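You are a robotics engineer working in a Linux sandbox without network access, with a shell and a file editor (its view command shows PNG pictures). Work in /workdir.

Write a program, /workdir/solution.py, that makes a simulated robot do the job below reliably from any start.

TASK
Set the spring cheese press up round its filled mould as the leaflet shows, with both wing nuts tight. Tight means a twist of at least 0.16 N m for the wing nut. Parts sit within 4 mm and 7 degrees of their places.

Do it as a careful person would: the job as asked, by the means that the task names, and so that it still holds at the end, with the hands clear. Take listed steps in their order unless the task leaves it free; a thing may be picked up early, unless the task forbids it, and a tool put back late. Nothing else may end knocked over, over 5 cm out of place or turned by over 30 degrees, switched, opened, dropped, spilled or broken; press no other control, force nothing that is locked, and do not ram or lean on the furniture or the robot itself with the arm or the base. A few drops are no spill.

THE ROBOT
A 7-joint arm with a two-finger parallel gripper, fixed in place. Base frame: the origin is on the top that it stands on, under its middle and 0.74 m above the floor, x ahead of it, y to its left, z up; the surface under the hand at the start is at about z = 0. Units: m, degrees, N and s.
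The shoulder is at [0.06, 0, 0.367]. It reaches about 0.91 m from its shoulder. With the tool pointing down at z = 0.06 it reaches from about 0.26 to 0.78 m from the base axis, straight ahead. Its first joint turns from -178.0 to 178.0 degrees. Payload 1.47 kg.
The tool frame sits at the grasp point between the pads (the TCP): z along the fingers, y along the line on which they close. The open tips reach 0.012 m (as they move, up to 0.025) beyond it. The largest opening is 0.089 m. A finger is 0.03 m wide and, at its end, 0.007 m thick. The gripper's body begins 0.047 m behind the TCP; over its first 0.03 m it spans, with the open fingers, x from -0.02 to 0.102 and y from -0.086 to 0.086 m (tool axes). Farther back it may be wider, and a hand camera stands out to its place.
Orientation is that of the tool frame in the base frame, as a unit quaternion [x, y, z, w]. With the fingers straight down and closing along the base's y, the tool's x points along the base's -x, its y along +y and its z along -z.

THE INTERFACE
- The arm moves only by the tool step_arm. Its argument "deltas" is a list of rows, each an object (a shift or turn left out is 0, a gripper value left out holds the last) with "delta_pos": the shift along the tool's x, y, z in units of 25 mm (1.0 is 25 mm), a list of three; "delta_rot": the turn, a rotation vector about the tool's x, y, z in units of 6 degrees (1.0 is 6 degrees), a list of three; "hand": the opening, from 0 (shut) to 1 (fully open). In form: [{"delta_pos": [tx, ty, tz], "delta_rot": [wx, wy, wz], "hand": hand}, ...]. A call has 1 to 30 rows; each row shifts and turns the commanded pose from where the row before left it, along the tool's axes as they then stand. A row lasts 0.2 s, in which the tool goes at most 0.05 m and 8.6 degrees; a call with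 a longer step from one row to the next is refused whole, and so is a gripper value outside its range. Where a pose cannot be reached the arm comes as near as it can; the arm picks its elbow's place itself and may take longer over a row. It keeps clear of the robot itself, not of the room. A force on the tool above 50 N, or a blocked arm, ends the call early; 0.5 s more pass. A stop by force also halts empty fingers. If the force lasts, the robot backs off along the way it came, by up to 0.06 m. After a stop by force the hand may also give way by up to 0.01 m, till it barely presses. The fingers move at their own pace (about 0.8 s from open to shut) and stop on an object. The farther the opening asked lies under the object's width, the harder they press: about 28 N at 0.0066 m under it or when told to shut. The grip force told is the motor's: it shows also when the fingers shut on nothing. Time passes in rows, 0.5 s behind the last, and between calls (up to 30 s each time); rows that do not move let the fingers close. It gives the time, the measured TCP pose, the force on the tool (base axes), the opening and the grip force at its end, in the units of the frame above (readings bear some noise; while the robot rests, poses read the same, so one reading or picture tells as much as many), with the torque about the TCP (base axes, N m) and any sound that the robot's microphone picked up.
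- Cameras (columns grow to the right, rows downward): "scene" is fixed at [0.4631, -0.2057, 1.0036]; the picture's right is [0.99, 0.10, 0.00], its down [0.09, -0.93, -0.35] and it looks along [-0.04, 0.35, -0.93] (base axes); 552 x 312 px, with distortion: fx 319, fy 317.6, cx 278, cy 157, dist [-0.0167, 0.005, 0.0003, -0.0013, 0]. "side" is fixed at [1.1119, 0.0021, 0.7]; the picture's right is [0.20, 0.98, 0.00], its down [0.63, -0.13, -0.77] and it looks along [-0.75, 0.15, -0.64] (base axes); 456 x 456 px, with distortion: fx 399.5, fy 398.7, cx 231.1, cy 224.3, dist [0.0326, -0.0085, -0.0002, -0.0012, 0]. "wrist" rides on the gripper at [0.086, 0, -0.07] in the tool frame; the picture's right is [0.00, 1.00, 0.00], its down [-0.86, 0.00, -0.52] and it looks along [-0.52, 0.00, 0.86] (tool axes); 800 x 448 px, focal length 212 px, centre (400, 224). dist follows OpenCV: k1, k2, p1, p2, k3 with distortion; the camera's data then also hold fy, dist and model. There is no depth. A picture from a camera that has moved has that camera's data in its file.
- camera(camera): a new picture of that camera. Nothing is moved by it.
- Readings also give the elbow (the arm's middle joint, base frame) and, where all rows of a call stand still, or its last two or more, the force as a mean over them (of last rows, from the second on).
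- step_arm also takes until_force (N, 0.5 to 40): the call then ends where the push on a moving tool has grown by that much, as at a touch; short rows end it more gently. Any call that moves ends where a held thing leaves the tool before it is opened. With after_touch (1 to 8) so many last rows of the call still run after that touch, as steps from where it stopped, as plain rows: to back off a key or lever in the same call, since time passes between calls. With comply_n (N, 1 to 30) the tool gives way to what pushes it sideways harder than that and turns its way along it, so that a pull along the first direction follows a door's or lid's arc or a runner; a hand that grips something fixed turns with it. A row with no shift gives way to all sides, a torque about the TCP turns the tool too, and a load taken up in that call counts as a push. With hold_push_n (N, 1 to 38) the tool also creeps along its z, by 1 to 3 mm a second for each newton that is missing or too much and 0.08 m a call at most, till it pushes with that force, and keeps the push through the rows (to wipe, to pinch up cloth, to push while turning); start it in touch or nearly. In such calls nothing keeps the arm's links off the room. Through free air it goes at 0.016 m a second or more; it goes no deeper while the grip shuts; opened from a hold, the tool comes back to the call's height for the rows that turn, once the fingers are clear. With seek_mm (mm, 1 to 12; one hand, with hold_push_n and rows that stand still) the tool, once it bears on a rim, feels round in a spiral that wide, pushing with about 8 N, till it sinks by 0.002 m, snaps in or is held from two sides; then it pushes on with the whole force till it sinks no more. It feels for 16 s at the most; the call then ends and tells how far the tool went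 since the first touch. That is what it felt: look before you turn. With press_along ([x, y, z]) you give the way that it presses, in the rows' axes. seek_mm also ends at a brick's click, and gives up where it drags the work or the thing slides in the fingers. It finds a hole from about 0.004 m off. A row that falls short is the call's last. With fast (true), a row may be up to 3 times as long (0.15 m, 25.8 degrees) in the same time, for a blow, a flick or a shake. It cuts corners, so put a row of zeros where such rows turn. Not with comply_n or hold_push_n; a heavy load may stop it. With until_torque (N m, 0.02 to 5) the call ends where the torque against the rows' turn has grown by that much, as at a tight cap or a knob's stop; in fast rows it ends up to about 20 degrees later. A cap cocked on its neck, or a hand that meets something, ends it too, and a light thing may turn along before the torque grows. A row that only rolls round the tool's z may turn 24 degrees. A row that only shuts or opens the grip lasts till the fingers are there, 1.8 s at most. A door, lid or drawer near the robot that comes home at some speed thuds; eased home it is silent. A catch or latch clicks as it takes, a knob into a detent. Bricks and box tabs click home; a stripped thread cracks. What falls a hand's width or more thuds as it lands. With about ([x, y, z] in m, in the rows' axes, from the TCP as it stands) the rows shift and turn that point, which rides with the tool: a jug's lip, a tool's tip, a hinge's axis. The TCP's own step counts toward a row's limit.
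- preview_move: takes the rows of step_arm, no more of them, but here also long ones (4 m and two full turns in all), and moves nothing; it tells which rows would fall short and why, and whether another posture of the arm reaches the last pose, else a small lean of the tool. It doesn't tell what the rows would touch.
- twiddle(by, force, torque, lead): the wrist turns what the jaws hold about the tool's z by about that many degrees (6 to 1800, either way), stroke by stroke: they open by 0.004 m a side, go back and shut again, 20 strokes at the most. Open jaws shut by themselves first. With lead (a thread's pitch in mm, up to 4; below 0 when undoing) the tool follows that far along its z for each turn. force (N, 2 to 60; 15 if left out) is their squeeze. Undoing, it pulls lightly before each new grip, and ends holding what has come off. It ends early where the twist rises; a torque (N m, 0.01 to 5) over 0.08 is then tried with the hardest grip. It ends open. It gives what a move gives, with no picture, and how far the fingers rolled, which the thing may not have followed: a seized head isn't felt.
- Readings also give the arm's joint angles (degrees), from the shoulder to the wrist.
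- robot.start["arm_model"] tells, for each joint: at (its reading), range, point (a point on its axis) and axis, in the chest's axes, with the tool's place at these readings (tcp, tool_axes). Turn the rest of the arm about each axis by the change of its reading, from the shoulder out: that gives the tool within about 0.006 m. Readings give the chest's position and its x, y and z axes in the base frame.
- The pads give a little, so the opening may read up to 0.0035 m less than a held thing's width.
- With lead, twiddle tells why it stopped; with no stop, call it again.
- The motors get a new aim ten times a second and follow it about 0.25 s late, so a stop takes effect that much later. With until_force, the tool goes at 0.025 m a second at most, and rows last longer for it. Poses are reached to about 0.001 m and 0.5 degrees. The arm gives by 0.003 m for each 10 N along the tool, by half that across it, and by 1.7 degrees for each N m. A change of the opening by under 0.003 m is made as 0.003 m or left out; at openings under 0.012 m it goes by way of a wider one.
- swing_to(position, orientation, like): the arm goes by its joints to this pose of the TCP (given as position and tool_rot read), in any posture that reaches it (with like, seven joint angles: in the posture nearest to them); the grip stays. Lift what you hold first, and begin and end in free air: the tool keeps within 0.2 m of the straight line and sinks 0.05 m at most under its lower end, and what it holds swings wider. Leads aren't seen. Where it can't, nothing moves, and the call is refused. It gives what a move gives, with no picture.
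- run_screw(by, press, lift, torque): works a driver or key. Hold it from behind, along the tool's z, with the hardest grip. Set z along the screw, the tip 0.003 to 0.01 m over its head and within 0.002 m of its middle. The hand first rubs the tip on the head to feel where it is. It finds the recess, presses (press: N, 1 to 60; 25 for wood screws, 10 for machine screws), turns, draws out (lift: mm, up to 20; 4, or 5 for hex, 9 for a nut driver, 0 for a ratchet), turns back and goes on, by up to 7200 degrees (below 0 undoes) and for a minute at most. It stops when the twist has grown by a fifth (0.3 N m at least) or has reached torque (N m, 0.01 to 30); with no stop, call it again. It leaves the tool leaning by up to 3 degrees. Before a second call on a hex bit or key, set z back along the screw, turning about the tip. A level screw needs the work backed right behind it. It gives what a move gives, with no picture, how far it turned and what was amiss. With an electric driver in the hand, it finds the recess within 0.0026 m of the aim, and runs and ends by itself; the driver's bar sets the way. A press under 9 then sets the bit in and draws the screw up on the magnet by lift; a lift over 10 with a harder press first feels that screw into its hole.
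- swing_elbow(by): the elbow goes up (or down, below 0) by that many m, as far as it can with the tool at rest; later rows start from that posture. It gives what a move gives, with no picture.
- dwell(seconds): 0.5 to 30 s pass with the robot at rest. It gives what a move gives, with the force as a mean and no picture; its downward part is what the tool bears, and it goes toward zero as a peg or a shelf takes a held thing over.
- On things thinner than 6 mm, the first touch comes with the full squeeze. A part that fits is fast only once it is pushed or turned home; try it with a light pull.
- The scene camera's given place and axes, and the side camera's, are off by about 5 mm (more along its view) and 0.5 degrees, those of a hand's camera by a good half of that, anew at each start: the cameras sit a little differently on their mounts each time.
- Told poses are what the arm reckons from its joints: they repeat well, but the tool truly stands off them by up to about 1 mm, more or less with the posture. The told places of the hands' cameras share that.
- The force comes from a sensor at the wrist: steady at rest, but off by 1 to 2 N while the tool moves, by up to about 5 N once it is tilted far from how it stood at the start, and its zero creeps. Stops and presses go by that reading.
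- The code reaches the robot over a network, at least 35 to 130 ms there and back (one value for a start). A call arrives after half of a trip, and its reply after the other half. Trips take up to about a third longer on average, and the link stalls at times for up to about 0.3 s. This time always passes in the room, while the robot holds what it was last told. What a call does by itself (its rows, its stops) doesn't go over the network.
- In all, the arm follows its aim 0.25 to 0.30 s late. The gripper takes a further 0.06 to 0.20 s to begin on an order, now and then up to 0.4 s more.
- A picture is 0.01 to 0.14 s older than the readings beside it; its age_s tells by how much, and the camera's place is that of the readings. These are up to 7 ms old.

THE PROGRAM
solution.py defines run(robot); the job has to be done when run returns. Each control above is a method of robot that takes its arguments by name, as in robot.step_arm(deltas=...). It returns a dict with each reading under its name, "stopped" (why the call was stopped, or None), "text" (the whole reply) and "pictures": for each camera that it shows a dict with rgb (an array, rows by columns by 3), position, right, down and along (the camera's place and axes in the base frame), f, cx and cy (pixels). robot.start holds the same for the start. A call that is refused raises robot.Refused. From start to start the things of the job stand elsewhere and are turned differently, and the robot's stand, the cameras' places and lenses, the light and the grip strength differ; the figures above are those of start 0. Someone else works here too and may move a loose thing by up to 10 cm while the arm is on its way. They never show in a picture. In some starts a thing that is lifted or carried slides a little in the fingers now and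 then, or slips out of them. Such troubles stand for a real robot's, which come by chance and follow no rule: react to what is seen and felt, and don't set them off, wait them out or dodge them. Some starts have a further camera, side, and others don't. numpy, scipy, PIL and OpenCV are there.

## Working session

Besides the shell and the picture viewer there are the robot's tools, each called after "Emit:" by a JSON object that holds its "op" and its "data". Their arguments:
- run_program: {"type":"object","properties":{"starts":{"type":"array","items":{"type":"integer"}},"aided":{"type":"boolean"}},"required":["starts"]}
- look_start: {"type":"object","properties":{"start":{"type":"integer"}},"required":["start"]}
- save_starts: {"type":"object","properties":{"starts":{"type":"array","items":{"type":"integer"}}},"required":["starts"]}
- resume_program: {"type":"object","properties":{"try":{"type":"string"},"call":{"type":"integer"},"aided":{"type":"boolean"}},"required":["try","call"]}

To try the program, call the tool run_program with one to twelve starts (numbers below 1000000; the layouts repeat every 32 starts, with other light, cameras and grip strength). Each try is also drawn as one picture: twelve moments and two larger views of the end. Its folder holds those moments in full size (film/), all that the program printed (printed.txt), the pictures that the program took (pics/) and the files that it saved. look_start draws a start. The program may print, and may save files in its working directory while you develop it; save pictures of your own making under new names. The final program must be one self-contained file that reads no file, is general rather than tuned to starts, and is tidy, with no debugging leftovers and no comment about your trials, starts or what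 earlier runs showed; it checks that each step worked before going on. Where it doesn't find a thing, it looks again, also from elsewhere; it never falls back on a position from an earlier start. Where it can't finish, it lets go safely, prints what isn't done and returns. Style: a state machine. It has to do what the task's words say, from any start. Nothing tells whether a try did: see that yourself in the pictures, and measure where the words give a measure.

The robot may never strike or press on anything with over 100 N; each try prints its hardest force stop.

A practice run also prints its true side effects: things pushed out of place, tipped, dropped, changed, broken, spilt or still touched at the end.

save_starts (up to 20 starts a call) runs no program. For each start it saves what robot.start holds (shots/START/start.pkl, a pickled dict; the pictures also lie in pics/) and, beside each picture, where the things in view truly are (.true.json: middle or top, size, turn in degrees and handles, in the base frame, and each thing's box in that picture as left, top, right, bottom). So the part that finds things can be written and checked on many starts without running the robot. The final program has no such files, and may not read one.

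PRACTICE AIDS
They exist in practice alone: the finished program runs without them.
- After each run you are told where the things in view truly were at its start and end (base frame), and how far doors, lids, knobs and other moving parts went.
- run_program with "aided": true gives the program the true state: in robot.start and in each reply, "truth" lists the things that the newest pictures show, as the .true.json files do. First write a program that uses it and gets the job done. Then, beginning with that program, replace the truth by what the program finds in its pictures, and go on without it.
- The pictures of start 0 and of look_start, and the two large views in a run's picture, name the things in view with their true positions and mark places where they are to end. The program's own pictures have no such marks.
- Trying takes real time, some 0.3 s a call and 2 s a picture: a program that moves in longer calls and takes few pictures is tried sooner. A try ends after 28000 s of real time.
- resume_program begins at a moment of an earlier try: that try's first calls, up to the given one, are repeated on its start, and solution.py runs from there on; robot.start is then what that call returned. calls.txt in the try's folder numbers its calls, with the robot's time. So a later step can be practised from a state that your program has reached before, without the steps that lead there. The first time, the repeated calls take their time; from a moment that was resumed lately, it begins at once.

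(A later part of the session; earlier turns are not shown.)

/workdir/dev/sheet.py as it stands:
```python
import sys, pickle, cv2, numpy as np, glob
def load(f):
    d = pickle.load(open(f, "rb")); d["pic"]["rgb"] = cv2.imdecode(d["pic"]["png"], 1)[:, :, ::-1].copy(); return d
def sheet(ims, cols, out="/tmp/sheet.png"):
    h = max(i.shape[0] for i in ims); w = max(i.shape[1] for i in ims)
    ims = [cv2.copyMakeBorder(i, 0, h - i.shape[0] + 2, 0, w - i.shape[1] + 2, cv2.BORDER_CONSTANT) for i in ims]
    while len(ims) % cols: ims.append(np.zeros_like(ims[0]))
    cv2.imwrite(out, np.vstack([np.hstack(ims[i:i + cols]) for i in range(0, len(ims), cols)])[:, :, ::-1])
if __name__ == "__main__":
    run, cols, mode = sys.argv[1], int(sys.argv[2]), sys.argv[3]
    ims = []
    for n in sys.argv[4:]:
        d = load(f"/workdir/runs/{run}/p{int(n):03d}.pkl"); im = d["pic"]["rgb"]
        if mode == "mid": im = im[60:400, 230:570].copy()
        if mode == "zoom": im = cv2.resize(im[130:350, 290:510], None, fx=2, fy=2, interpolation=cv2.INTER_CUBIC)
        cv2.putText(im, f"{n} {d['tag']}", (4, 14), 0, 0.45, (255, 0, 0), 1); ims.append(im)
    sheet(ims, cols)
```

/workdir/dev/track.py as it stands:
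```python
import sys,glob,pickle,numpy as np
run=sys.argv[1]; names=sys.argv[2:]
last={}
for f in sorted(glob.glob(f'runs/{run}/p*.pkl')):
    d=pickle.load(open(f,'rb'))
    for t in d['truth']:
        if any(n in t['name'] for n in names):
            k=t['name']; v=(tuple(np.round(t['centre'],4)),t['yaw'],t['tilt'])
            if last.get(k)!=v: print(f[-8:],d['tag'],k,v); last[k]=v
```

Emit:
{"op": "run_program", "data": {"starts": [141,150,144,147,151,152,153,154,155,156,157,158], "aided": true}}

```text
start 141: the program ran to its end; ended at 499 s after 193 calls; force stops 0; side effects: none; picture: runs/032_start141/film.png
truly, at the start (base frame, m): press base middle [0.444, 0.173, 0.096], turned -96.0 degrees; drip dish middle [0.205, -0.024, 0.01], turned -10.0 degrees; filled cheese mould middle [0.215, 0.218, 0.036], turned 1.0 degrees; cheese follower middle [0.762, 0.18, 0.022], turned -133.0 degrees; cross bar middle [0.344, -0.104, 0.009], turned 89.0 degrees; press spring middle [0.688, -0.045, 0.014], turned -83.0 degrees; thrust collar middle [0.709, 0.047, 0.005], turned -88.0 degrees; press spring middle [0.654, 0.163, 0.014], turned 97.0 degrees; thrust collar middle [0.514, 0.014, 0.005], turned -94.0 degrees; wing nut middle [0.575, 0.049, 0.008], turned 24.0 degrees; wing nut middle [0.531, -0.044, 0.008], turned -59.0 degrees; cheese press leaflet middle [0.351, 0.418, 0.133], turned 1.0 degrees
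truly, at the end (base frame, m): press base middle [0.444, 0.173, 0.096], turned -96.0 degrees; drip dish middle [0.262, 0.12, 0.01], turned 19.0 degrees; filled cheese mould middle [0.215, 0.22, 0.036], turned 2.0 degrees; cheese follower middle [0.762, 0.18, 0.022], turned -133.0 degrees; cross bar middle [0.344, -0.104, 0.009], turned 89.0 degrees; press spring middle [0.688, -0.045, 0.014], turned -83.0 degrees; thrust collar middle [0.709, 0.047, 0.005], turned -88.0 degrees; press spring middle [0.654, 0.163, 0.014], turned 97.0 degrees; thrust collar middle [0.514, 0.014, 0.005], turned -94.0 degrees; wing nut middle [0.575, 0.049, 0.008], turned 24.0 degrees; wing nut middle [0.531, -0.044, 0.008], turned -59.0 degrees; cheese press leaflet middle [0.351, 0.418, 0.133], turned 1.0 degrees
carry: the held thing left the tool; the commanded pose is now the measured one
pick: stopped in row 2: the force on the tool changed by as much as was asked; the commanded pose now lies on the row's line, as far along as the tool got
pick: stopped in row 2: the force on the tool changed by as much as was asked; the commanded pose now lies on the row's line, as far along as the tool got
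pick: stopped in row 2: the force on the tool changed by as much as was asked; the commanded pose now lies on the row's line, as far along as the tool got
pick: stopped in row 2: the force on the tool changed by as much as was asked; the commanded pose now lies on the row's line, as far along as the tool got
pick: stopped in row 2: the force on the tool changed by as much as was asked; the commanded pose now lies on the row's line, as far along as the tool got
pick: stopped in row 2: the force on the tool changed by as much as was asked; the commanded pose now lies on the row's line, as far along as the tool got
pick: stopped in row 2: the force on the tool changed by as much as was asked; the commanded pose now lies on the row's line, as far along as the tool got
Not done: drip dish not fitted, mould not fitted, follower not fitted, cross bar not fitted, spring not fitted, spring not fitted, collar not fitted, collar not fitted, wing nut not fitted, wing nut not fitted, wing nut not tight, wing nut not tight

start 150: the program ran to its end; ended at 871 s after 495 calls; force stops 0; side effects: none; picture: runs/032_start150/film.png
truly, at the start (base frame, m): press base middle [0.32, -0.413, 0.096], turned -84.0 degrees; drip dish middle [0.156, -0.196, 0.01], turned -70.0 degrees; filled cheese mould middle [0.367, -0.157, 0.036], turned 21.0 degrees; cheese follower middle [0.162, -0.585, 0.022], turned -138.0 degrees; cross bar middle [0.167, -0.393, 0.009], turned -95.0 degrees; press spring middle [0.044, -0.386, 0.014], turned -130.0 degrees; thrust collar middle [0.3, -0.589, 0.005], turned -169.0 degrees; press spring middle [0.059, -0.433, 0.014], turned -176.0 degrees; thrust collar middle [0.255, -0.642, 0.005], turned 119.0 degrees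; wing nut middle [0.353, -0.65, 0.008], turned -145.0 degrees; wing nut middle [0.294, -0.719, 0.008], turned 85.0 degrees; cheese press leaflet middle [0.574, -0.371, 0.133], turned -90.0 degrees
truly, at the end (base frame, m): press base middle [0.319, -0.412, 0.096], turned -84.0 degrees; drip dish middle [0.32, -0.413, 0.042], turned -4.0 degrees; filled cheese mould middle [0.32, -0.412, 0.071], turned -78.0 degrees; cheese follower middle [0.32, -0.412, 0.103], turned -132.0 degrees; cross bar middle [0.32, -0.412, 0.134], turned -84.0 degrees; press spring middle [0.329, -0.499, 0.157], turned -31.0 degrees; thrust collar middle [0.329, -0.499, 0.175], turned -105.0 degrees; press spring middle [0.31, -0.325, 0.157], turned -79.0 degrees; thrust collar middle [0.31, -0.325, 0.175], turned -159.0 degrees; wing nut middle [0.329, -0.5, 0.191], turned -167.0 degrees; wing nut middle [0.31, -0.325, 0.191], turned -165.0 degrees; cheese press leaflet middle [0.574, -0.371, 0.133], turned -90.0 degrees
The press is set up, and both wing nuts are tight.

start 144: the program ran to its end; ended at 835 s after 476 calls; force stops 0; side effects: none; picture: runs/032_start144/film.png
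truly, at the start (base frame, m): press base middle [0.3, 0.23, 0.096], turned 0.0 degrees; drip dish middle [0.233, 0.032, 0.01], turned 88.0 degrees; filled cheese mould middle [0.059, 0.32, 0.036], turned 36.0 degrees; cheese follower middle [0.69, 0.184, 0.022], turned 10.0 degrees; cross bar middle [0.48, 0.22, 0.009], turned 98.0 degrees; press spring middle [0.416, -0.001, 0.014], turned -65.0 degrees; thrust collar middle [0.508, 0.038, 0.005], turned -106.0 degrees; press spring middle [0.319, -0.014, 0.014], turned 82.0 degrees; thrust collar middle [0.592, 0.326, 0.005], turned 160.0 degrees; wing nut middle [0.254, 0.36, 0.008], turned -48.0 degrees; wing nut middle [0.611, 0.055, 0.008], turned -102.0 degrees; cheese press leaflet middle [0.338, 0.514, 0.133], turned 3.0 degrees
truly, at the end (base frame, m): press base middle [0.3, 0.229, 0.096], turned 1.0 degrees; drip dish middle [0.3, 0.23, 0.042], turned 66.0 degrees; filled cheese mould middle [0.3, 0.229, 0.071], turned 96.0 degrees; cheese follower middle [0.3, 0.229, 0.103], turned 40.0 degrees; cross bar middle [0.301, 0.23, 0.134], turned 0.0 degrees; press spring middle [0.388, 0.23, 0.157], turned -33.0 degrees; thrust collar middle [0.388, 0.23, 0.175], turned -29.0 degrees; press spring middle [0.212, 0.228, 0.157], turned 170.0 degrees; thrust collar middle [0.212, 0.228, 0.175], turned -139.0 degrees; wing nut middle [0.212, 0.228, 0.191], turned -78.0 degrees; wing nut middle [0.388, 0.23, 0.191], turned -85.0 degrees; cheese press leaflet middle [0.338, 0.514, 0.133], turned 3.0 degrees
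pick: the spring is not where it was
The press is set up, and both wing nuts are tight.

start 147: the program ran to its end; ended at 834 s after 483 calls; force stops 0; side effects: none; picture: runs/032_start147/film.png
truly, at the start (base frame, m): press base middle [0.262, 0.429, 0.096], turned 65.0 degrees; drip dish middle [0.203, 0.155, 0.01], turned 51.0 degrees; filled cheese mould middle [0.074, 0.32, 0.036], turned -8.0 degrees; cheese follower middle [0.409, 0.699, 0.022], turned -29.0 degrees; cross bar middle [0.437, 0.197, 0.009], turned -38.0 degrees; press spring middle [0.632, 0.337, 0.014], turned 92.0 degrees; thrust collar middle [0.64, 0.389, 0.005], turned 91.0 degrees; press spring middle [0.336, 0.59, 0.014], turned -76.0 degrees; thrust collar middle [0.462, 0.301, 0.005], turned -167.0 degrees; wing nut middle [0.557, 0.603, 0.008], turned 146.0 degrees; wing nut middle [0.506, 0.241, 0.008], turned -83.0 degrees; cheese press leaflet middle [0.122, 0.643, 0.133], turned 45.0 degrees
truly, at the end (base frame, m): press base middle [0.262, 0.429, 0.096], turned 65.0 degrees; drip dish middle [0.263, 0.428, 0.042], turned 53.0 degrees; filled cheese mould middle [0.262, 0.428, 0.071], turned -138.0 degrees; cheese follower middle [0.262, 0.429, 0.103], turned -114.0 degrees; cross bar middle [0.261, 0.429, 0.134], turned 65.0 degrees; press spring middle [0.3, 0.508, 0.157], turned -2.0 degrees; thrust collar middle [0.225, 0.349, 0.175], turned -138.0 degrees; press spring middle [0.226, 0.348, 0.157], turned 63.0 degrees; thrust collar middle [0.3, 0.509, 0.175], turned 169.0 degrees; wing nut middle [0.225, 0.349, 0.191], turned 163.0 degrees; wing nut middle [0.299, 0.508, 0.191], turned -17.0 degrees; cheese press leaflet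 middle [0.122, 0.643, 0.133], turned 45.0 degrees
stand_up: the wing nut is not where it was
The press is set up, and both wing nuts are tight.

start 151: the program ran to its end; ended at 810 s after 462 calls; force stops 0; side effects: none; picture: runs/032_start151/film.png
truly, at the start (base frame, m): press base middle [0.544, 0.245, 0.096], turned 5.0 degrees; drip dish middle [0.337, 0.11, 0.01], turned -23.0 degrees; filled cheese mould middle [0.268, 0.315, 0.036], turned 132.0 degrees; cheese follower middle [0.755, 0.253, 0.022], turned 113.0 degrees; cross bar middle [0.533, 0.105, 0.009], turned 2.0 degrees; press spring middle [0.756, 0.093, 0.014], turned -98.0 degrees; thrust collar middle [0.57, 0.365, 0.005], turned -82.0 degrees; press spring middle [0.693, 0.121, 0.014], turned -76.0 degrees; thrust collar middle [0.695, 0.06, 0.005], turned -71.0 degrees; wing nut middle [0.584, 0.003, 0.008], turned -163.0 degrees; wing nut middle [0.511, 0.019, 0.008], turned -65.0 degrees
truly, at the end (base frame, m): press base middle [0.544, 0.245, 0.096], turned 5.0 degrees; drip dish middle [0.544, 0.246, 0.042], turned 27.0 degrees; filled cheese mould middle [0.544, 0.245, 0.071], turned 136.0 degrees; cheese follower middle [0.544, 0.244, 0.103], turned 148.0 degrees; cross bar middle [0.544, 0.245, 0.134], turned 5.0 degrees; press spring middle [0.456, 0.238, 0.157], turned -18.0 degrees; thrust collar middle [0.632, 0.252, 0.176], turned -122.0 degrees; press spring middle [0.632, 0.252, 0.157], turned 3.0 degrees; thrust collar middle [0.456, 0.238, 0.175], turned 8.0 degrees; wing nut middle [0.456, 0.238, 0.191], turned 104.0 degrees; wing nut middle [0.632, 0.252, 0.191], turned -78.0 degrees; cheese press leaflet middle [0.56,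 0.505, 0.133], turned -3.0 degrees
The press is set up, and both wing nuts are tight.

start 152: the program ran to its end; ended at 849 s after 489 calls; force stops 0; side effects: none; picture: runs/032_start152/film.png
truly, at the start (base frame, m): press base middle [0.429, 0.197, 0.096], turned -5.0 degrees; drip dish middle [0.192, 0.121, 0.01], turned 26.0 degrees; filled cheese mould middle [0.131, 0.303, 0.036], turned 90.0 degrees; cheese follower middle [0.637, 0.076, 0.022], turned -177.0 degrees; cross bar middle [0.42, -0.023, 0.009], turned 18.0 degrees; press spring middle [0.719, 0.086, 0.014], turned -93.0 degrees; thrust collar middle [0.701, 0.288, 0.005], turned 94.0 degrees; press spring middle [0.799, -0.002, 0.014], turned 99.0 degrees; thrust collar middle [0.451, 0.311, 0.005], turned 78.0 degrees; wing nut middle [0.773, 0.15, 0.008], turned -179.0 degrees; wing nut middle [0.728, -0.032, 0.008], turned 90.0 degrees; cheese press leaflet middle [0.55, 0.454, 0.133], turned 1.0 degrees
truly, at the end (base frame, m): press base middle [0.429, 0.197, 0.096], turned -4.0 degrees; drip dish middle [0.43, 0.197, 0.042], turned -46.0 degrees; filled cheese mould middle [0.429, 0.197, 0.071], turned 26.0 degrees; cheese follower middle [0.429, 0.197, 0.103], turned -179.0 degrees; cross bar middle [0.429, 0.198, 0.134], turned -4.0 degrees; press spring middle [0.517, 0.191, 0.157], turned -8.0 degrees; thrust collar middle [0.517, 0.191, 0.175], turned 155.0 degrees; press spring middle [0.341, 0.203, 0.157], turned -162.0 degrees; thrust collar middle [0.341, 0.204, 0.175], turned 119.0 degrees; wing nut middle [0.341, 0.203, 0.191], turned 94.0 degrees; wing nut middle [0.517, 0.19, 0.191], turned -89.0 degrees; cheese press leaflet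 middle [0.55, 0.454, 0.133], turned 1.0 degrees
pick: the jaws missed the follower
relocate: the wing nut has slipped
The press is set up, and both wing nuts are tight.

start 153: the program ran to its end; ended at 1027 s after 586 calls; force stops 0; side effects: none; picture: runs/032_start153/film.png
truly, at the start (base frame, m): press base middle [0.42, 0.273, 0.096], turned 1.0 degrees; drip dish middle [0.178, 0.187, 0.01], turned 4.0 degrees; filled cheese mould middle [0.133, 0.376, 0.036], turned 9.0 degrees; cheese follower middle [0.771, 0.29, 0.022], turned -145.0 degrees; cross bar middle [0.381, 0.133, 0.009], turned 3.0 degrees; press spring middle [0.496, 0.42, 0.014], turned -81.0 degrees; thrust collar middle [0.583, 0.361, 0.005], turned -55.0 degrees; press spring middle [0.707, 0.187, 0.014], turned -150.0 degrees; thrust collar middle [0.648, 0.417, 0.005], turned -48.0 degrees; wing nut middle [0.466, 0.052, 0.008], turned 17.0 degrees; wing nut middle [0.582, 0.31, 0.008], turned -159.0 degrees
truly, at the end (base frame, m): press base middle [0.42, 0.273, 0.096], turned 2.0 degrees; drip dish middle [0.42, 0.272, 0.042], turned -130.0 degrees; filled cheese mould middle [0.42, 0.273, 0.071], turned -34.0 degrees; cheese follower middle [0.42, 0.274, 0.103], turned -68.0 degrees; cross bar middle [0.421, 0.273, 0.134], turned 2.0 degrees; press spring middle [0.508, 0.276, 0.157], turned 101.0 degrees; thrust collar middle [0.508, 0.275, 0.175], turned 68.0 degrees; press spring middle [0.332, 0.27, 0.157], turned -65.0 degrees; thrust collar middle [0.332, 0.27, 0.176], turned 15.0 degrees; wing nut middle [0.332, 0.27, 0.191], turned 101.0 degrees; wing nut middle [0.508, 0.275, 0.191], turned -77.0 degrees; cheese press leaflet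 middle [0.32, 0.562, 0.133], turned -4.0 degrees
pick: the collar is not where it was
pick: the jaws missed the wing nut
stand_up: the wing nut is not where it was
The press is set up, and both wing nuts are tight.

start 154: the program ran to its end; ended at 753 s after 444 calls; force stops 0; side effects: none; picture: runs/032_start154/film.png
truly, at the start (base frame, m): press base middle [0.402, -0.139, 0.096], turned -46.0 degrees; drip dish middle [0.187, -0.192, 0.01], turned -37.0 degrees; filled cheese mould middle [0.276, 0.075, 0.036], turned 143.0 degrees; cheese follower middle [0.623, -0.383, 0.022], turned -147.0 degrees; cross bar middle [0.271, -0.295, 0.009], turned -115.0 degrees; press spring middle [0.513, -0.076, 0.014], turned 121.0 degrees; thrust collar middle [0.497, -0.286, 0.005], turned -140.0 degrees; press spring middle [0.33, -0.365, 0.014], turned 104.0 degrees; thrust collar middle [0.701, -0.337, 0.005], turned -8.0 degrees; wing nut middle [0.566, -0.295, 0.008], turned 119.0 degrees; wing nut middle [0.65, -0.179, 0.008], turned 26.0 degrees; cheese press leaflet middle [0.595, 0.073, 0.133], turned -44.0 degrees; tin whey basin middle [0.235, 0.433, 0.031], turned -135.0 degrees
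truly, at the end (base frame, m): press base middle [0.402, -0.139, 0.096], turned -46.0 degrees; drip dish middle [0.402, -0.14, 0.042], turned -24.0 degrees; filled cheese mould middle [0.402, -0.139, 0.071], turned 52.0 degrees; cheese follower middle [0.403, -0.139, 0.103], turned -103.0 degrees; cross bar middle [0.403, -0.139, 0.134], turned -46.0 degrees; press spring middle [0.462, -0.203, 0.157], turned 154.0 degrees; thrust collar middle [0.463, -0.203, 0.176], turned -68.0 degrees; press spring middle [0.341, -0.076, 0.157], turned 155.0 degrees; thrust collar middle [0.341, -0.076, 0.175], turned -114.0 degrees; wing nut middle [0.463, -0.203, 0.191], turned 53.0 degrees; wing nut middle [0.341, -0.076, 0.191], turned 52.0 degrees; cheese press leaflet middle [0.595, 0.073, 0.133], turned -44.0 degrees
The press is set up, and both wing nuts are tight.

start 155: the program ran to its end; ended at 882 s after 502 calls; force stops 0; side effects: none; picture: runs/032_start155/film.png
truly, at the start (base frame, m): press base middle [0.28, -0.4, 0.096], turned -90.0 degrees; drip dish middle [0.093, -0.241, 0.01], turned -124.0 degrees; filled cheese mould middle [0.345, -0.03, 0.036], turned -143.0 degrees; cheese follower middle [0.357, -0.583, 0.022], turned -64.0 degrees; cross bar middle [0.051, -0.471, 0.009], turned 24.0 degrees; press spring middle [0.434, -0.475, 0.014], turned 1.0 degrees; thrust collar middle [0.371, -0.744, 0.005], turned -40.0 degrees; press spring middle [0.095, -0.568, 0.014], turned 148.0 degrees; thrust collar middle [0.399, -0.428, 0.005], turned -108.0 degrees; wing nut middle [0.412, -0.345, 0.008], turned 69.0 degrees; wing nut middle [0.264, -0.608, 0.008], turned -148.0 degrees; cheese press leaflet middle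 [0.561, -0.399, 0.133], turned -89.0 degrees
truly, at the end (base frame, m): press base middle [0.279, -0.4, 0.096], turned -90.0 degrees; drip dish middle [0.28, -0.401, 0.042], turned -138.0 degrees; filled cheese mould middle [0.279, -0.4, 0.071], turned -150.0 degrees; cheese follower middle [0.28, -0.4, 0.103], turned -49.0 degrees; cross bar middle [0.28, -0.4, 0.134], turned 90.0 degrees; press spring middle [0.28, -0.488, 0.157], turned 136.0 degrees; thrust collar middle [0.28, -0.489, 0.175], turned 5.0 degrees; press spring middle [0.28, -0.312, 0.157], turned -67.0 degrees; thrust collar middle [0.279, -0.313, 0.175], turned -151.0 degrees; wing nut middle [0.279, -0.488, 0.191], turned 13.0 degrees; wing nut middle [0.279, -0.312, 0.191], turned -170.0 degrees; cheese press leaflet middle [0.561, -0.399, 0.133], turned -89.0 degrees
carry: the held thing left the tool; the commanded pose is now the measured one
pick: the spring is not where it was
The press is set up, and both wing nuts are tight.

start 156: the program ran to its end; ended at 830 s after 479 calls; force stops 0; side effects: none; picture: runs/032_start156/film.png
truly, at the start (base frame, m): press base middle [0.471, 0.254, 0.096], turned -16.0 degrees; drip dish middle [0.229, 0.187, 0.01], turned -4.0 degrees; filled cheese mould middle [0.214, 0.36, 0.036], turned 131.0 degrees; cheese follower middle [0.807, 0.338, 0.022], turned 140.0 degrees; cross bar middle [0.478, 0.048, 0.009], turned -26.0 degrees; press spring middle [0.486, 0.406, 0.014], turned 96.0 degrees; thrust collar middle [0.741, 0.115, 0.005], turned 12.0 degrees; press spring middle [0.673, 0.184, 0.014], turned 52.0 degrees; thrust collar middle [0.687, 0.435, 0.005], turned 43.0 degrees; wing nut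 middle [0.671, 0.052, 0.008], turned -142.0 degrees; wing nut middle [0.581, 0.401, 0.008], turned 119.0 degrees; cheese press leaflet middle [0.421, 0.551, 0.133], turned -2.0 degrees
truly, at the end (base frame, m): press base middle [0.471, 0.253, 0.096], turned -15.0 degrees; drip dish middle [0.472, 0.254, 0.042], turned -80.0 degrees; filled cheese mould middle [0.47, 0.254, 0.071], turned 100.0 degrees; cheese follower middle [0.471, 0.253, 0.103], turned -174.0 degrees; cross bar middle [0.471, 0.254, 0.134], turned -16.0 degrees; press spring middle [0.555, 0.23, 0.157], turned 171.0 degrees; thrust collar middle [0.386, 0.277, 0.175], turned 55.0 degrees; press spring middle [0.386, 0.277, 0.157], turned 97.0 degrees; thrust collar middle [0.555, 0.23, 0.175], turned 55.0 degrees; wing nut middle [0.386, 0.277, 0.191], turned -95.0 degrees; wing nut middle [0.556, 0.23, 0.191], turned -97.0 degrees; cheese press leaflet middle [0.421, 0.551, 0.133], turned -2.0 degrees
stand_up: the held thing left the tool; the commanded pose is now the measured one
The press is set up, and both wing nuts are tight.

start 157: the program ran to its end; ended at 802 s after 487 calls; force stops 0; side effects: none; picture: runs/032_start157/film.png
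truly, at the start (base frame, m): press base middle [0.559, 0.125, 0.096], turned 142.0 degrees; drip dish middle [0.612, 0.407, 0.01], turned -165.0 degrees; filled cheese mould middle [0.764, 0.224, 0.036], turned -178.0 degrees; cheese follower middle [0.204, 0.011, 0.022], turned 127.0 degrees; cross bar middle [0.347, 0.296, 0.009], turned -135.0 degrees; press spring middle [0.359, 0.146, 0.014], turned 15.0 degrees; thrust collar middle [0.586, 0.287, 0.005], turned 141.0 degrees; press spring middle [0.438, -0.026, 0.014], turned 171.0 degrees; thrust collar middle [0.412, 0.024, 0.005], turned -113.0 degrees; wing nut middle [0.49, -0.089, 0.008], turned 1.0 degrees; wing nut middle [0.561, -0.174, 0.008], turned -180.0 degrees; cheese press leaflet middle [0.768, -0.022, 0.133], turned -134.0 degrees
truly, at the end (base frame, m): press base middle [0.558, 0.124, 0.096], turned 142.0 degrees; drip dish middle [0.558, 0.123, 0.042], turned 172.0 degrees; filled cheese mould middle [0.558, 0.125, 0.071], turned 175.0 degrees; cheese follower middle [0.559, 0.125, 0.103], turned 179.0 degrees; cross bar middle [0.559, 0.125, 0.134], turned 142.0 degrees; press spring middle [0.489, 0.177, 0.157], turned 29.0 degrees; thrust collar middle [0.489, 0.177, 0.175], turned -167.0 degrees; press spring middle [0.628, 0.071, 0.157], turned -149.0 degrees; thrust collar middle [0.628, 0.07, 0.175], turned -60.0 degrees; wing nut middle [0.628, 0.071, 0.191], turned 60.0 degrees; wing nut middle [0.489, 0.178, 0.191], turned 61.0 degrees; cheese press leaflet middle [0.768, -0.022, 0.133], turned -134.0 degrees
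The press is set up, and both wing nuts are tight.

start 158: the program ran to its end; ended at 864 s after 495 calls; force stops 0; side effects: none; picture: runs/032_start158/film.png
truly, at the start (base frame, m): press base middle [0.438, 0.132, 0.096], turned -1.0 degrees; drip dish middle [0.182, 0.139, 0.01], turned 13.0 degrees; filled cheese mould middle [0.119, 0.277, 0.036], turned -176.0 degrees; cheese follower middle [0.705, 0.233, 0.022], turned -60.0 degrees; cross bar middle [0.512, -0.069, 0.009], turned 4.0 degrees; press spring middle [0.447, 0.231, 0.014], turned 83.0 degrees; thrust collar middle [0.643, 0.004, 0.005], turned 16.0 degrees; press spring middle [0.639, 0.143, 0.014], turned 136.0 degrees; thrust collar middle [0.554, -0.181, 0.005], turned 29.0 degrees; wing nut middle [0.628, 0.083, 0.008], turned 122.0 degrees; wing nut middle [0.694, 0.15, 0.008], turned -9.0 degrees; cheese press leaflet middle [0.412, 0.388, 0.133], turned -4.0 degrees
truly, at the end (base frame, m): press base middle [0.438, 0.132, 0.096], turned -2.0 degrees; drip dish middle [0.438, 0.131, 0.042], turned 70.0 degrees; filled cheese mould middle [0.438, 0.132, 0.071], turned -170.0 degrees; cheese follower middle [0.439, 0.132, 0.103], turned -32.0 degrees; cross bar middle [0.438, 0.133, 0.134], turned -2.0 degrees; press spring middle [0.526, 0.129, 0.157], turned 80.0 degrees; thrust collar middle [0.35, 0.134, 0.175], turned 105.0 degrees; press spring middle [0.35, 0.135, 0.157], turned -113.0 degrees; thrust collar middle [0.526, 0.129, 0.176], turned 112.0 degrees; wing nut middle [0.526, 0.129, 0.191], turned -85.0 degrees; wing nut middle [0.35, 0.134, 0.191], turned -88.0 degrees; cheese press leaflet middle [0.412, 0.388, 0.133], turned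 -4.0 degrees
align: stopped in row 6: the force on the tool changed by as much as was asked; the commanded pose now lies on the row's line, as far along as the tool got
align: stopped in row 6: the force on the tool changed by as much as was asked; the commanded pose now lies on the row's line, as far along as the tool got
recover: the hand did not get there
The press is set up, and both wing nuts are tight.
```

```bash
cd /workdir; python3 dev/summ.py 032 10; python3 dev/track.py 032_start141 "drip dish" | cut -c1-150 | head -20; sed -n '/STATE pick drip/,$p' runs/032_start141/log.txt | grep -v "^    " | cut -c1-190 | sed -n 1,32p
```

```text
032_start141 probes - | maxF (np.float64(2.8), '193.6 pick drip dish') | torques []
     81.9 carry drip dish: SETBACK the held thing left the tool; the commanded pose is now the measured one
     95.8 survey drip dish: drip dish err [-0.3 -1.  -0. ] yaw 0.0 lean 0/180
     129.8 pick drip dish: FIT drip dish q 0.39 err [-0.1 -0.8 -0. ] yaw 0.0 lean 0/180
     133.5 pick drip dish: FIT drip dish q 0.36 err [ 0.2 -0.1  0.1] yaw 0.0 lean 0/180
     135.5 pick drip dish: SETBACK stopped in row 2: the force on the tool changed by as much as was asked; the commanded pose now lies on the row's line, as far along as the 
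     193.6 pick drip dish: SETBACK stopped in row 2: the force on the tool changed by as much as was asked; the commanded pose now lies on the row's line, as far along as the 
     210.5 survey drip dish: drip dish err [-0.7 -1.  -0. ] yaw 0.0 lean 0/180
     244.8 pick drip dish: FIT drip dish q 0.38 err [-0.6 -1.1 -0.1] yaw 0.0 lean 0/180
     248.4 pick drip dish: FIT drip dish q 0.37 err [-0.  -0.5  0.1] yaw 0.0 lean 0/180
     250.4 pick drip dish: SETBACK stopped in row 2: the force on the tool changed by as much as was asked; the commanded pose now lies on the row's line, as far along as the 
032_start144 probes spr3 win2 | maxF (np.float64(6.5), '558.0 start_thread wing nut') | torques ['0.25', '0.24']
     84.9 align drip dish: HAND drip dish q 0.37 err [-0.5  0.5  4.1] yaw 0.0 lean 5/9
     220.0 pick spring: FIT spring q 0.00 err [ -4.4 -73.4   0. ] yaw 0.0 lean 0/0
     220.0 pick spring: SETBACK the spring is not where it was
032_start147 probes win2 | maxF (np.float64(5.8), '708.1 run_down wing nut') | torques ['0.26', '0.24']
     436.6 relocate wing nut
     482.4 stand_up wing nut: FIT wing nut q 0.12 err [-2.6 12.1 -0.5] yaw 30.9 lean 0/0
     482.4 stand_up wing nut: SETBACK the wing nut is not where it was
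032_start150 probes - | maxF (np.float64(7.9), '486.4 start_thread wing nut') | torques ['0.24', '0.26']
     385.5 relocate wing nut
     421.1 pick wing nut: FIT wing nut q 0.36 err [ 0.7  0.8 -0.1] yaw 11.2 lean 90/90
     451.9 stand_up wing nut: FIT wing nut q 0.18 err [ 1.   0.2 -0.5] yaw 64.6 lean 0/0
032_start151 probes spr3 | maxF (np.float64(5.1), '728.0 run_down wing nut') | torques ['0.25', '0.28']
     10.7 look_round None: leaflet err [8.7 0.7 0.1] yaw -0.0 lean 0/0
032_start152 probes spr3 spr3 win2 | maxF (np.float64(6.5), '503.6 start_thread wing nut') | torques ['0.26', '0.27']
     156.4 pick follower: FIT follower q 0.53 err [12.2  3.4 -0.2] yaw 0.0 lean 0/0
     160.7 pick follower: SETBACK the jaws missed the follower
     434.4 relocate wing nut
     436.3 relocate wing nut: SETBACK the wing nut has slipped
032_start153 probes - | maxF (np.float64(4.9), '901.5 run_down wing nut') | torques ['0.26', '0.27']
     295.0 pick collar: FIT collar q 0.00 err [ 12.6 -82.7  -0.5] yaw 0.0 lean 0/0
     295.0 pick collar: SETBACK the collar is not where it was
     423.1 relocate wing nut
     478.6 pick wing nut: SETBACK the jaws missed the wing nut
     578.0 stand_up wing nut: FIT wing nut q 0.04 err [15.6  9.1  2.5] yaw 80.0 lean 0/90
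     578.0 stand_up wing nut: SETBACK the wing nut is not where it was
032_start154 probes spr3 | maxF (np.float64(8.2), '672.4 run_down wing nut') | torques ['0.27', '0.25']
     326.6 align collar: HAND collar q 0.24 err [1.1 0.3 0.4] yaw 0.0 lean 1/0
032_start155 probes - | maxF (np.float64(5.4), '802.9 run_down wing nut') | torques ['0.24', '0.26']
     108.7 carry mould: SETBACK the held thing left the tool; the commanded pose is now the measured one
     295.4 pick spring: FIT spring q 0.03 err [43.7 76.1  0. ] yaw 0.0 lean 0/0
     295.4 pick spring: SETBACK the spring is not where it was
     521.2 relocate wing nut
032_start156 probes spr3 spr3 win2 | maxF (np.float64(4.4), '547.7 start_thread wing nut') | torques ['0.25', '0.28']
     444.9 stand_up wing nut: SETBACK the held thing left the tool; the commanded pose is now the measured one
032_start157 probes - | maxF (np.float64(5.1), '427.1 start_thread wing nut') | torques ['0.26', '0.25']
     251.3 align spring: HAND spring q 0.45 err [ 0.1 -1.7 -4.2] yaw 0.0 lean 2/1
     347.2 relocate wing nut
     366.0 relocate wing nut: FIT wing nut q 0.26 err [ 3.1 -0.   0. ] yaw -20.4 lean 90/90
032_start158 probes spr3 spr3 | maxF (np.float64(6.1), '577.4 start_thread wing nut') | torques ['0.25', '0.24']
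     120.3 align mould: HAND mould q 0.25 err [ 0.  -0.5 26. ] yaw 0.0 lean 2/1
     127.7 align mould: SETBACK stopped in row 6: the force on the tool changed by as much as was asked; the commanded pose now lies on the row's line, as far along as the too
     132.5 align mould: HAND mould q 0.24 err [-0.1 -0.1 28.1] yaw 0.0 lean 2/1
     139.9 align mould: SETBACK stopped in row 6: the force on the tool changed by as much as was asked; the commanded pose now lies on the row's line, as far along as the too
     147.8 recover mould: SETBACK the hand did not get there
     477.0 stand_up wing nut: FIT wing nut q 0.61 err [ 0.4 -3.3 -0.5] yaw -0.3 lean 0/0
p001.pkl look_round None drip dish ((np.float64(0.205), np.float64(-0.024), np.float64(0.01)), -10.0, 0)
p013.pkl survey drip dish drip dish ((np.float64(0.262), np.float64(0.12), np.float64(0.01)), 19.0, 180)
STATE pick drip dish
  66.8 set_jaws p [0.2447 0.3094 0.31  ] e [0.2 0.2 0. ] [-0.   0.2 -0.2] F [-0.1  0.  -0.3] T [ 0.   -0.02  0.01] w 0.0238 [ 59 -20   0 140   0  60 -60]   
  69.8 swing p [0.1982 0.028  0.1368] e [-0.3 -0.5 -0.2] [ 0.2 -0.1 -0.2] F [-0.6 -0.6 -0.1] T [ 0.08 -0.08 -0.02] w 0.0238 [ 11 -27   2 177   0  50  -2]   
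  PIC 11 
  FIT drip dish q 0.58 err [-0.9 -0.4 -0.2] yaw 0.0 lean 0/0
  73.5 follow p [0.198  0.0286 0.0673] e [-0.2  0.2  0.3] [-0.  -0.   0.1] F [-0.3 -0.6  0.1] T [ 0.09 -0.06 -0.02] w 0.0238 [ 10   0   3 176  -2  24  -1]   [('until_force', 8)]
  PIC 12 
  FIT drip dish q 0.50 err [-1.4 -0.1 -0.5] yaw 0.0 lean 0/0
  75.5 follow p [0.1981 0.0284 0.0369] e [ 0.4 -0.3 -0.1] [-0.  -0.   0.1] F [-0.5 -0.9  0. ] T [ 0.13 -0.07 -0.03] w 0.0238 [ 10  12   1 174  -6  14   2]   [('until_force', 8)]
  76.7 set_jaws p [0.1979 0.0285 0.0369] e [ 0.2 -0.2 -0.1] [0.2 0.  0.1] F [-0.5 -0.6  0. ] T [ 0.17 -0.05 -0.02] w 0.005 [ 10  12   1 174  -6  14   2]   
  77.8 follow p [0.1976 0.0284 0.0622] e [-0.1 -0.3  0.2] [ 0.1 -0.1  0.2] F [-0.2 -0.5 -1.4] T [ 0.13 -0.02 -0.02] w 0.005 [  9   1   3 176  -3  23   0]   
  78.6 follow p [0.2059 0.025  0.0614] e [-0.3 -0.8 -0.6] [0.1 0.  0. ] F [-0.3 -0.8 -1.5] T [ 0.16 -0.03 -0.03] w 0.005 [  8   3   2 174  -4  23  -1]   
STATE carry drip dish
  80.5 follow p [0.2058 0.0255 0.2   ] e [-0.4 -0.3 -0.7] [0.1 0.  0. ] F [-0.2 -0.9 -1.7] T [ 0.17  0.   -0.04] w 0.005 [ 10 -40   2 171   0  69  -4]   
  81.9 swing p [0.3299 0.0511 0.2786] e [0. 0. 0.] [0. 0. 0.] F [ 0.1 -0.1  0.3] T [ 0.01 -0.01  0.01] w 0.0 [  9 -27   2 149   0  69  -4] the held thing left the tool; the commanded pose is
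SETBACK the held thing left the tool; the commanded pose is now the measured one
STATE recover drip dish
  83.0 rest p [0.3291 0.0511 0.2782] e [-0.8  0.  -0.4] [-0.   0.1 -0. ] F [-0.1 -0.2 -0.3] T [ 0.02 -0.01  0.  ] w 0.0 [  9 -27   2 149   0  69  -4]   
  83.9 follow p [0.3291 0.0511 0.2782] e [0. 0. 0.] [0. 0. 0.] F [-0.1 -0.2 -0.3] T [ 0.02 -0.02  0.  ] w 0.0 [  9 -27   2 149   0  69  -4]   
STATE survey drip dish
  85.5 set_jaws p [0.3291 0.0511 0.278 ] e [ 0.   0.  -0.2] [0. 0. 0.] F [-0.1 -0.3 -0.3] T [ 0.04 -0.01  0.  ] w 0.0888 [  9 -27   2 149   0  69  -4]   
  PIC 13 
  87.3 swing p [0.4196 0.007  0.3103] e [-0.2 -0.   0.3] [-0.   0.3 -0.3] F [ 0.  -0.1 -0.2] T [ 0.   -0.01  0.01] w 0.0888 [  0 -20   1 140   0  60  35]   
  PIC 14 
  90.0 swing p [0.4875 0.0452 0.3101] e [ 0.  -0.6  0.1] [ 0.1 -0.2 -0.1] F [ 0.9  0.2 -0.2] T [-0.02  0.1   0.03] w 0.0888 [  4 -22  -1 151  33  26 -55]   
  PIC 15 
  91.6 swing p [0.431  0.2721 0.3103] e [-0.6  0.9  0.3] [-0.  -0.2  0.1] F [ 0.7 -0.3 -0.6] T [0.09 0.06 0.08] w 0.0888 [ 34 -15   0 146  34  25 -56]   
  PIC 16 
  94.0 swing p [0.2342 0.393  0.3099] e [ 0.1 -0.2 -0.1] [ 0.2 -0.1 -0.3] F [ 0.4 -0.7 -0.4] T [0.12 0.05 0.05] w 0.0888 [ 62 -22   1 151  34  26 -55]   
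  PIC 17 
  95.8 swing p [0.1778 0.3406 0.3102] e [ 1.3 -0.1  0.2] [ 0.2  0.2 -0.1] F [ 0.2 -0.1 -0.3] T [0.01 0.03 0.01] w 0.0888 [ 70 -20   1 140   1  60 -86]   
  PIC 18 
```

View /workdir/runs/032_start141/film.png

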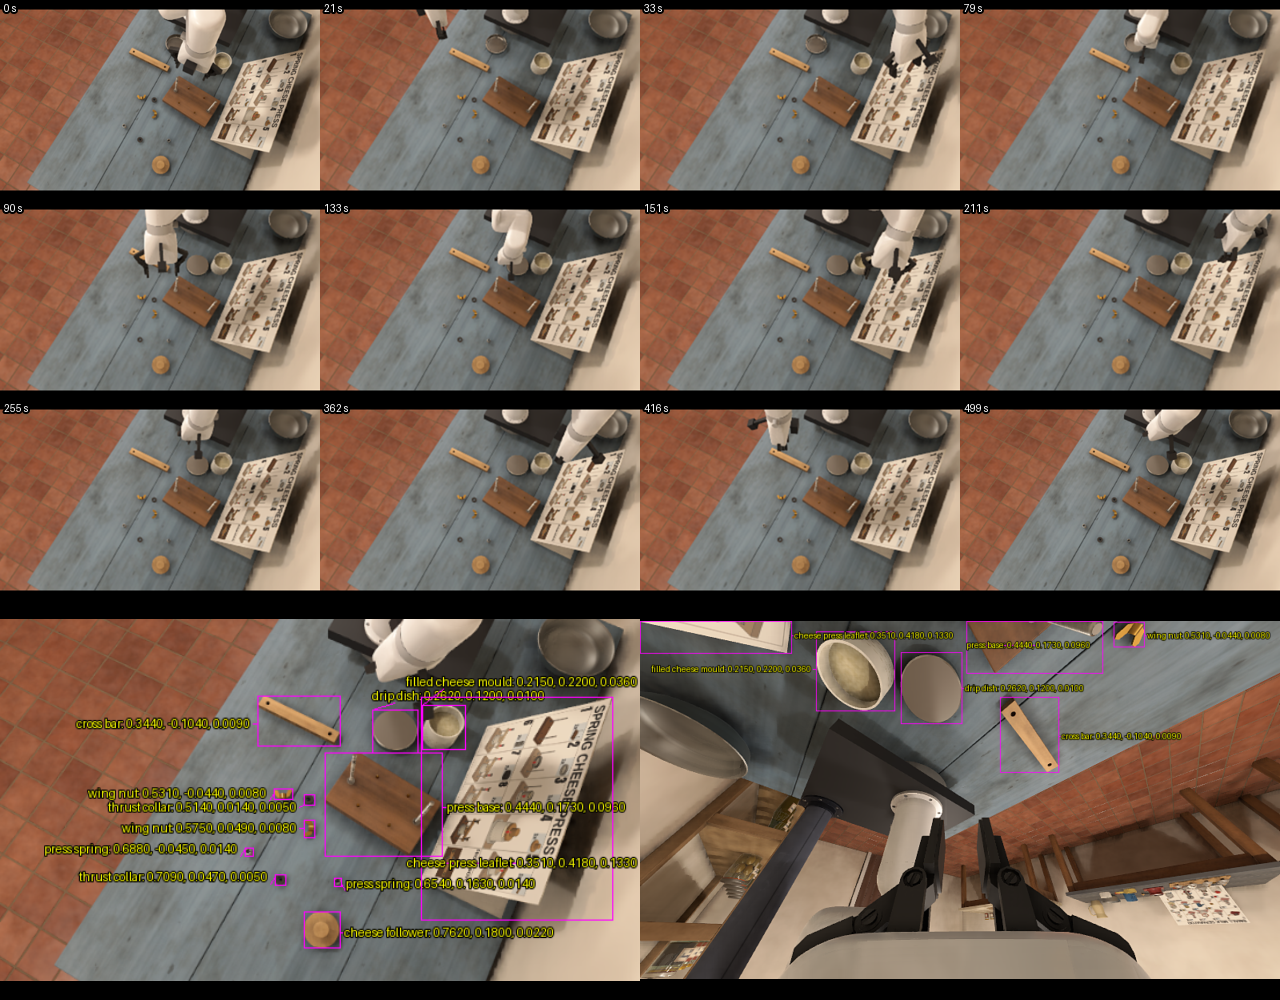

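```bash
cd /workdir && sed -n '/STATE pick mould/,/STATE pick follower/p' runs/032_start158/log.txt | grep -v "^    \|CANDID" | sed -E 's/ e \[[^]]*\] \[[^]]*\]//' | cut -c1-170 | sed -n 8,50p; python3 dev/track.py 032_start158 mould | sed 's/np.float64//g' | cut -c1-150
```

```text
  FIT mould q 0.73 err [0.4 1.2 1. ] yaw 0.0 lean 0/0
  113.6 follow p [0.1201 0.2803 0.0558] F [-0.2 -0.1 -0.3] T [ 0.01 -0.04  0.  ] w 0.0888 [ 76  14   2 156  -1  19   3]   [('until_force', 8)]
  114.8 set_jaws p [0.12   0.2803 0.056 ] F [ 0.4 -1.2  2.7] T [-0.05 -0.18 -0.03] w 0.0837 [ 76  14   2 156  -1  19   3]   
  115.9 follow p [0.1196 0.2801 0.0823] F [ 0.3  0.1 -1. ] T [-0.05 -0.09  0.  ] w 0.0837 [ 75   8   3 157   0  25   3]   
STATE carry mould
  117.6 follow p [0.1199 0.2805 0.1987] F [-0.1  0.  -4.5] T [-0.01 -0.03  0.  ] w 0.0837 [ 77 -16   1 155   1  51   2]   
  120.3 swing p [0.4404 0.1312 0.2785] F [ 0.2  0.4 -4.4] T [-0.06  0.03  0.01] w 0.0837 [ 35  -2 -14 126  -5  65 -19]   
STATE align mould
  PIC 18 
  HAND mould q 0.25 err [ 0.  -0.5 26. ] yaw 0.0 lean 2/1
  FIT base q 0.57 err [0.9 0.7 0.1] yaw -0.6 lean 0/0
  127.7 follow p [0.4397 0.1344 0.1239] F [-0.1  0.6 -3.1] T [0.05 0.03 0.01] w 0.0829 [ 33  16 -12 134  -1  40 -21] stopped in row 6: the force on the tool changed by as
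SETBACK stopped in row 6: the force on the tool changed by as much as was asked; the commanded pose now lies on the row's line, as far along as the tool got
STATE recover mould
  128.8 rest p [0.4398 0.1342 0.1239] F [-0.2  0.5 -3.3] T [0.04 0.01 0.01] w 0.0829 [ 33  16 -12 134  -1  40 -21]   
  131.4 follow p [0.4398 0.135  0.2627] F [ 0.1  0.3 -4.9] T [-0.04  0.02  0.  ] w 0.0829 [ 33  -1 -12 128  -4  63 -19]   
STATE carry mould
  132.5 swing p [0.4401 0.1337 0.2781] F [-0.1  0.8 -4.3] T [-0.12 -0.02  0.02] w 0.0829 [ 33  -2 -11 126  -5  65 -20]   
STATE align mould
  PIC 19 
  HAND mould q 0.24 err [-0.1 -0.1 28.1] yaw 0.0 lean 2/1
  FIT base q 0.58 err [1.1 0.7 0.1] yaw -0.5 lean 0/0
  139.9 follow p [0.4401 0.1342 0.1235] F [ 0.1  0.3 -3.1] T [0.08 0.07 0.  ] w 0.0829 [ 31  16 -10 134  -2  40 -21] stopped in row 6: the force on the tool changed by as
SETBACK stopped in row 6: the force on the tool changed by as much as was asked; the commanded pose now lies on the row's line, as far along as the tool got
STATE recover mould
  140.9 rest p [0.4402 0.134  0.1235] F [ 0.2  0.3 -3.4] T [0.05 0.08 0.  ] w 0.0829 [ 31  16 -10 134  -2  40 -20]   
  143.6 follow p [0.4405 0.1355 0.2624] F [-0.2  0.3 -4.3] T [-0.04 -0.03  0.01] w 0.0829 [ 31  -1 -10 128  -4  63 -19]   
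  146.6 swing p [ 0.4549 -0.2148  0.1545] F [-0.6  0.7 -4.4] T [-0.07 -0.04  0.01] w 0.0829 [-28  18  -2 123   4  48  12]   
  147.8 follow p [ 0.457  -0.2165  0.0839] F [-0.4  0.1  3.8] T [ 0.02 -0.18  0.07] w 0.0823 [-28  28  -2 123   5  39  12]   
SETBACK the hand did not get there
STATE recover mould
  148.9 rest p [ 0.4568 -0.2165  0.0839] F [ 1.  -0.6  3.9] T [-0.16 -0.04  0.06] w 0.0823 [-28  28  -2 123   5  39  12]   
  150.5 follow p [ 0.4557 -0.2151  0.1455] F [-0.1 -0.1 -4.2] T [ 0.01 -0.03  0.  ] w 0.0823 [-27  19  -2 123   4  47  12]   
  152.2 swing p [ 0.4553 -0.1828  0.1554] F [-0.1  0.3 -4.3] T [-0.05 -0.02  0.02] w 0.0823 [-26  15   4 128 -10  46 -30]   
  153.4 follow p [ 0.457  -0.1829  0.0832] F [ 0.4 -0.1  1.5] T [0.03 0.11 0.03] w 0.0823 [-23  26   0 128 -11  35 -28]   
  154.3 follow p [ 0.4564 -0.1828  0.0828] F [-0.3  0.6 -1.5] T [ 0.03 -0.16  0.05] w 0.0823 [-23  26   0 128 -11  35 -28] stopped in row 1: the force on the tool changed
  155.5 set_jaws p [ 0.4564 -0.1828  0.0829] F [-0.2  0.1 -0.1] T [-0.01 -0.03  0.01] w 0.0888 [-23  26   0 128 -11  35 -28]   
  156.9 follow p [ 0.4552 -0.1819  0.1827] F [-0.1  0.4 -0.1] T [-0.05 -0.01  0.02] w 0.0888 [-23  12   1 127  -8  50 -31]   
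STATE survey mould
  157.7 set_jaws p [ 0.4554 -0.1823  0.1826] F [ 0.   0.3 -0.1] T [-0.04 -0.01  0.01] w 0.0888 [-23  12   1 127  -8  50 -31]   
  PIC 20 
  159.9 swing p [ 0.4193 -0.023   0.3101] F [ 0.   0.2 -0.3] T [-0.02 -0.03  0.01] w 0.0888 [ -4 -20   0 140   0  60  35]   
  PIC 21 
p001.pkl look_round None filled cheese mould (((0.119), (0.277), (0.036)), -176.0, 0)
p018.pkl align mould filled cheese mould (((0.44), (0.132), (0.232)), 150.0, 1)
p019.pkl align mould filled cheese mould (((0.44), (0.134), (0.229)), 146.0, 1)
p020.pkl survey mould filled cheese mould (((0.456), (-0.181), (0.036)), 117.0, 0)
p028.pkl align mould filled cheese mould (((0.439), (0.131), (0.254)), -170.0, 1)
p029.pkl align mould filled cheese mould (((0.437), (0.132), (0.091)), -170.0, 0)
p030.pkl check_fit mould filled cheese mould (((0.438), (0.132), (0.071)), -170.0, 0)
```

```bash
cd /workdir && cat dev/h.py; cat dev/par2.sh; ls dev; grep -l in_hand dev/*.py
```

```text
import sys, glob, pickle, time, json, os; sys.path.insert(0, "/workdir/dev")
src = "".join(open(f"/workdir/src/{n}.py").read() for n in ("a_geo", "b_arm", "c1_shapes", "c2_view", "c3_eyes"))
exec(compile(src, "src", "exec"))
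x = open("/workdir/src/x_debug.py").read(); exec(x[x.index("_NAMES = "):x.index("_job_init")])
from sheet import load, sheet
np.set_printoptions(precision=2, suppress=True, linewidth=200)
def trace(*a): pass
KINDS = {k.name: k for k in SHAPES}
def pic(run, n, mount):
    d = load(f"/workdir/runs/{run}/p{n:03d}.pkl"); v = View(d["pic"], Pose(*d["belief"]["tool"]), d["width"], mount); v.rgb = d["pic"]["rgb"]; v.d = d; v.n = n
    return v
def mount_of(run):
    f = f"/workdir/dev/mount_{run}.npy"
    if not os.path.exists(f):
        m = Calibration(); V = [pic(run, n, m) for n in range(1, 7)]; learn_table_colour(V, m); learn_mount(V, m); np.save(f, np.r_[m.mount.p, rotvec(m.mount.R), m.warmth, m.light])
    a = np.load(f); return Calibration(Pose(a[:3], rot(a[3:6])), a[6], a[7])
def world_of(v):
    w = World(); P = [w.base, w.leaflet] + w.steps; b = v.d["belief"]
    for p, (pose, fitted) in zip(P, b["parts"]): p.pose, p.fitted = pose and Pose(*pose), fitted
    return w, (P[b["part"]] if b["part"] is not None else None), b["hold"] and Pose(*b["hold"])
def overlay(v, items, things=(), zoom=3, half=75, at=None):
    c = v.project(at if at is not None else items[0][1](UP * items[0][0].height / 2)); x0, y0 = int(np.clip(c[0] - half, 0, 800 - 2 * half)), int(np.clip(c[1] - half, 0, 448 - 2 * half))
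    im = cv2.resize(v.rgb[y0:y0 + 2 * half, x0:x0 + 2 * half], None, fx=zoom, fy=zoom, interpolation=cv2.INTER_CUBIC)
    for kind, pose, *col in items:
        for u in v.project(pose(v.edges(kind, pose, [t for t in things if t[1] is not SHAPES[kind] or np.linalg.norm(t[0].p - pose.p) > 0.02])[:, 0])):
            cv2.circle(im, tuple(np.round(((u - [x0, y0] + 0.5) * zoom - 0.5) * 16).astype(int)), 14, col[0] if col else (255, 0, 0), -1, cv2.LINE_AA, 4)
    return im
RUNS = ["016_start1", "016_start6", "016_start10"] + [f"018_start{s}" for s in (2, 3, 5, 7, 8, 9, 12, 21)]
def truths(V):
    seen = []
    for v in V:
        for t in v.d["truth"]: seen[:] = [o for o in seen if not (o["name"] == t["name"] and apart(o["centre"], t["centre"]) < 0.01)] + [t]
    return [(k, true_pose(k, t)) for k in SHAPES for t in seen if t["name"] == _NAMES[k.name]]
def err(kind, a, b):
    mid = UP * kind.height / 2
    return np.r_[(a(mid) - b(mid)) * 1e3, 0 if kind.is_round else wrap(a.yaw - b.yaw, 180), np.degrees(np.arccos(np.clip(a.R[:, 2] @ b.R[:, 2], -1, 1)))]
cd /workdir/dev; export OMP_NUM_THREADS=1 OPENBLAS_NUM_THREADS=1; s=$1; shift
python3 $s 0 "$@" > /tmp/o0 2>&1 & python3 $s 1 "$@" > /tmp/o1 2>&1; wait; cat /tmp/o0 /tmp/o1
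b1.py
b10.py
b11.py
b12.py
b13.py
b14.py
b15.py
b16.py
b17.py
b18.py
b19.py
b2.py
b3.py
b4.py
b5.py
b6.py
b7.py
b8.py
b9.py
coil2.py
common.py
core.py
crop.py
ed.py
h.py
kin.py
layouts.py
mc.py
mount_016_start1.npy
mount_016_start10.npy
mount_016_start6.npy
mount_018_start12.npy
mount_018_start2.npy
mount_018_start21.npy
mount_018_start3.npy
mount_018_start5.npy
mount_018_start7.npy
mount_018_start8.npy
mount_018_start9.npy
mounts.pkl
moved.py
par.sh
par2.sh
rep.py
s0.png
s1.png
sheet.py
show.py
slips.py
summ.py
survclear.py
survclear2.py
t1.py
t10.py
t11.py
t12.py
t13.py
t14.py
t2.py
t3.py
t4.py
t5.py
t6.py
t7.py
t8.py
t9.py
track.py
truth.py
v.png
v2.png
v3.png
vis.py
x_test1.py
x_test2.py
dev/b17.py
dev/t14.py
dev/t8.py
```

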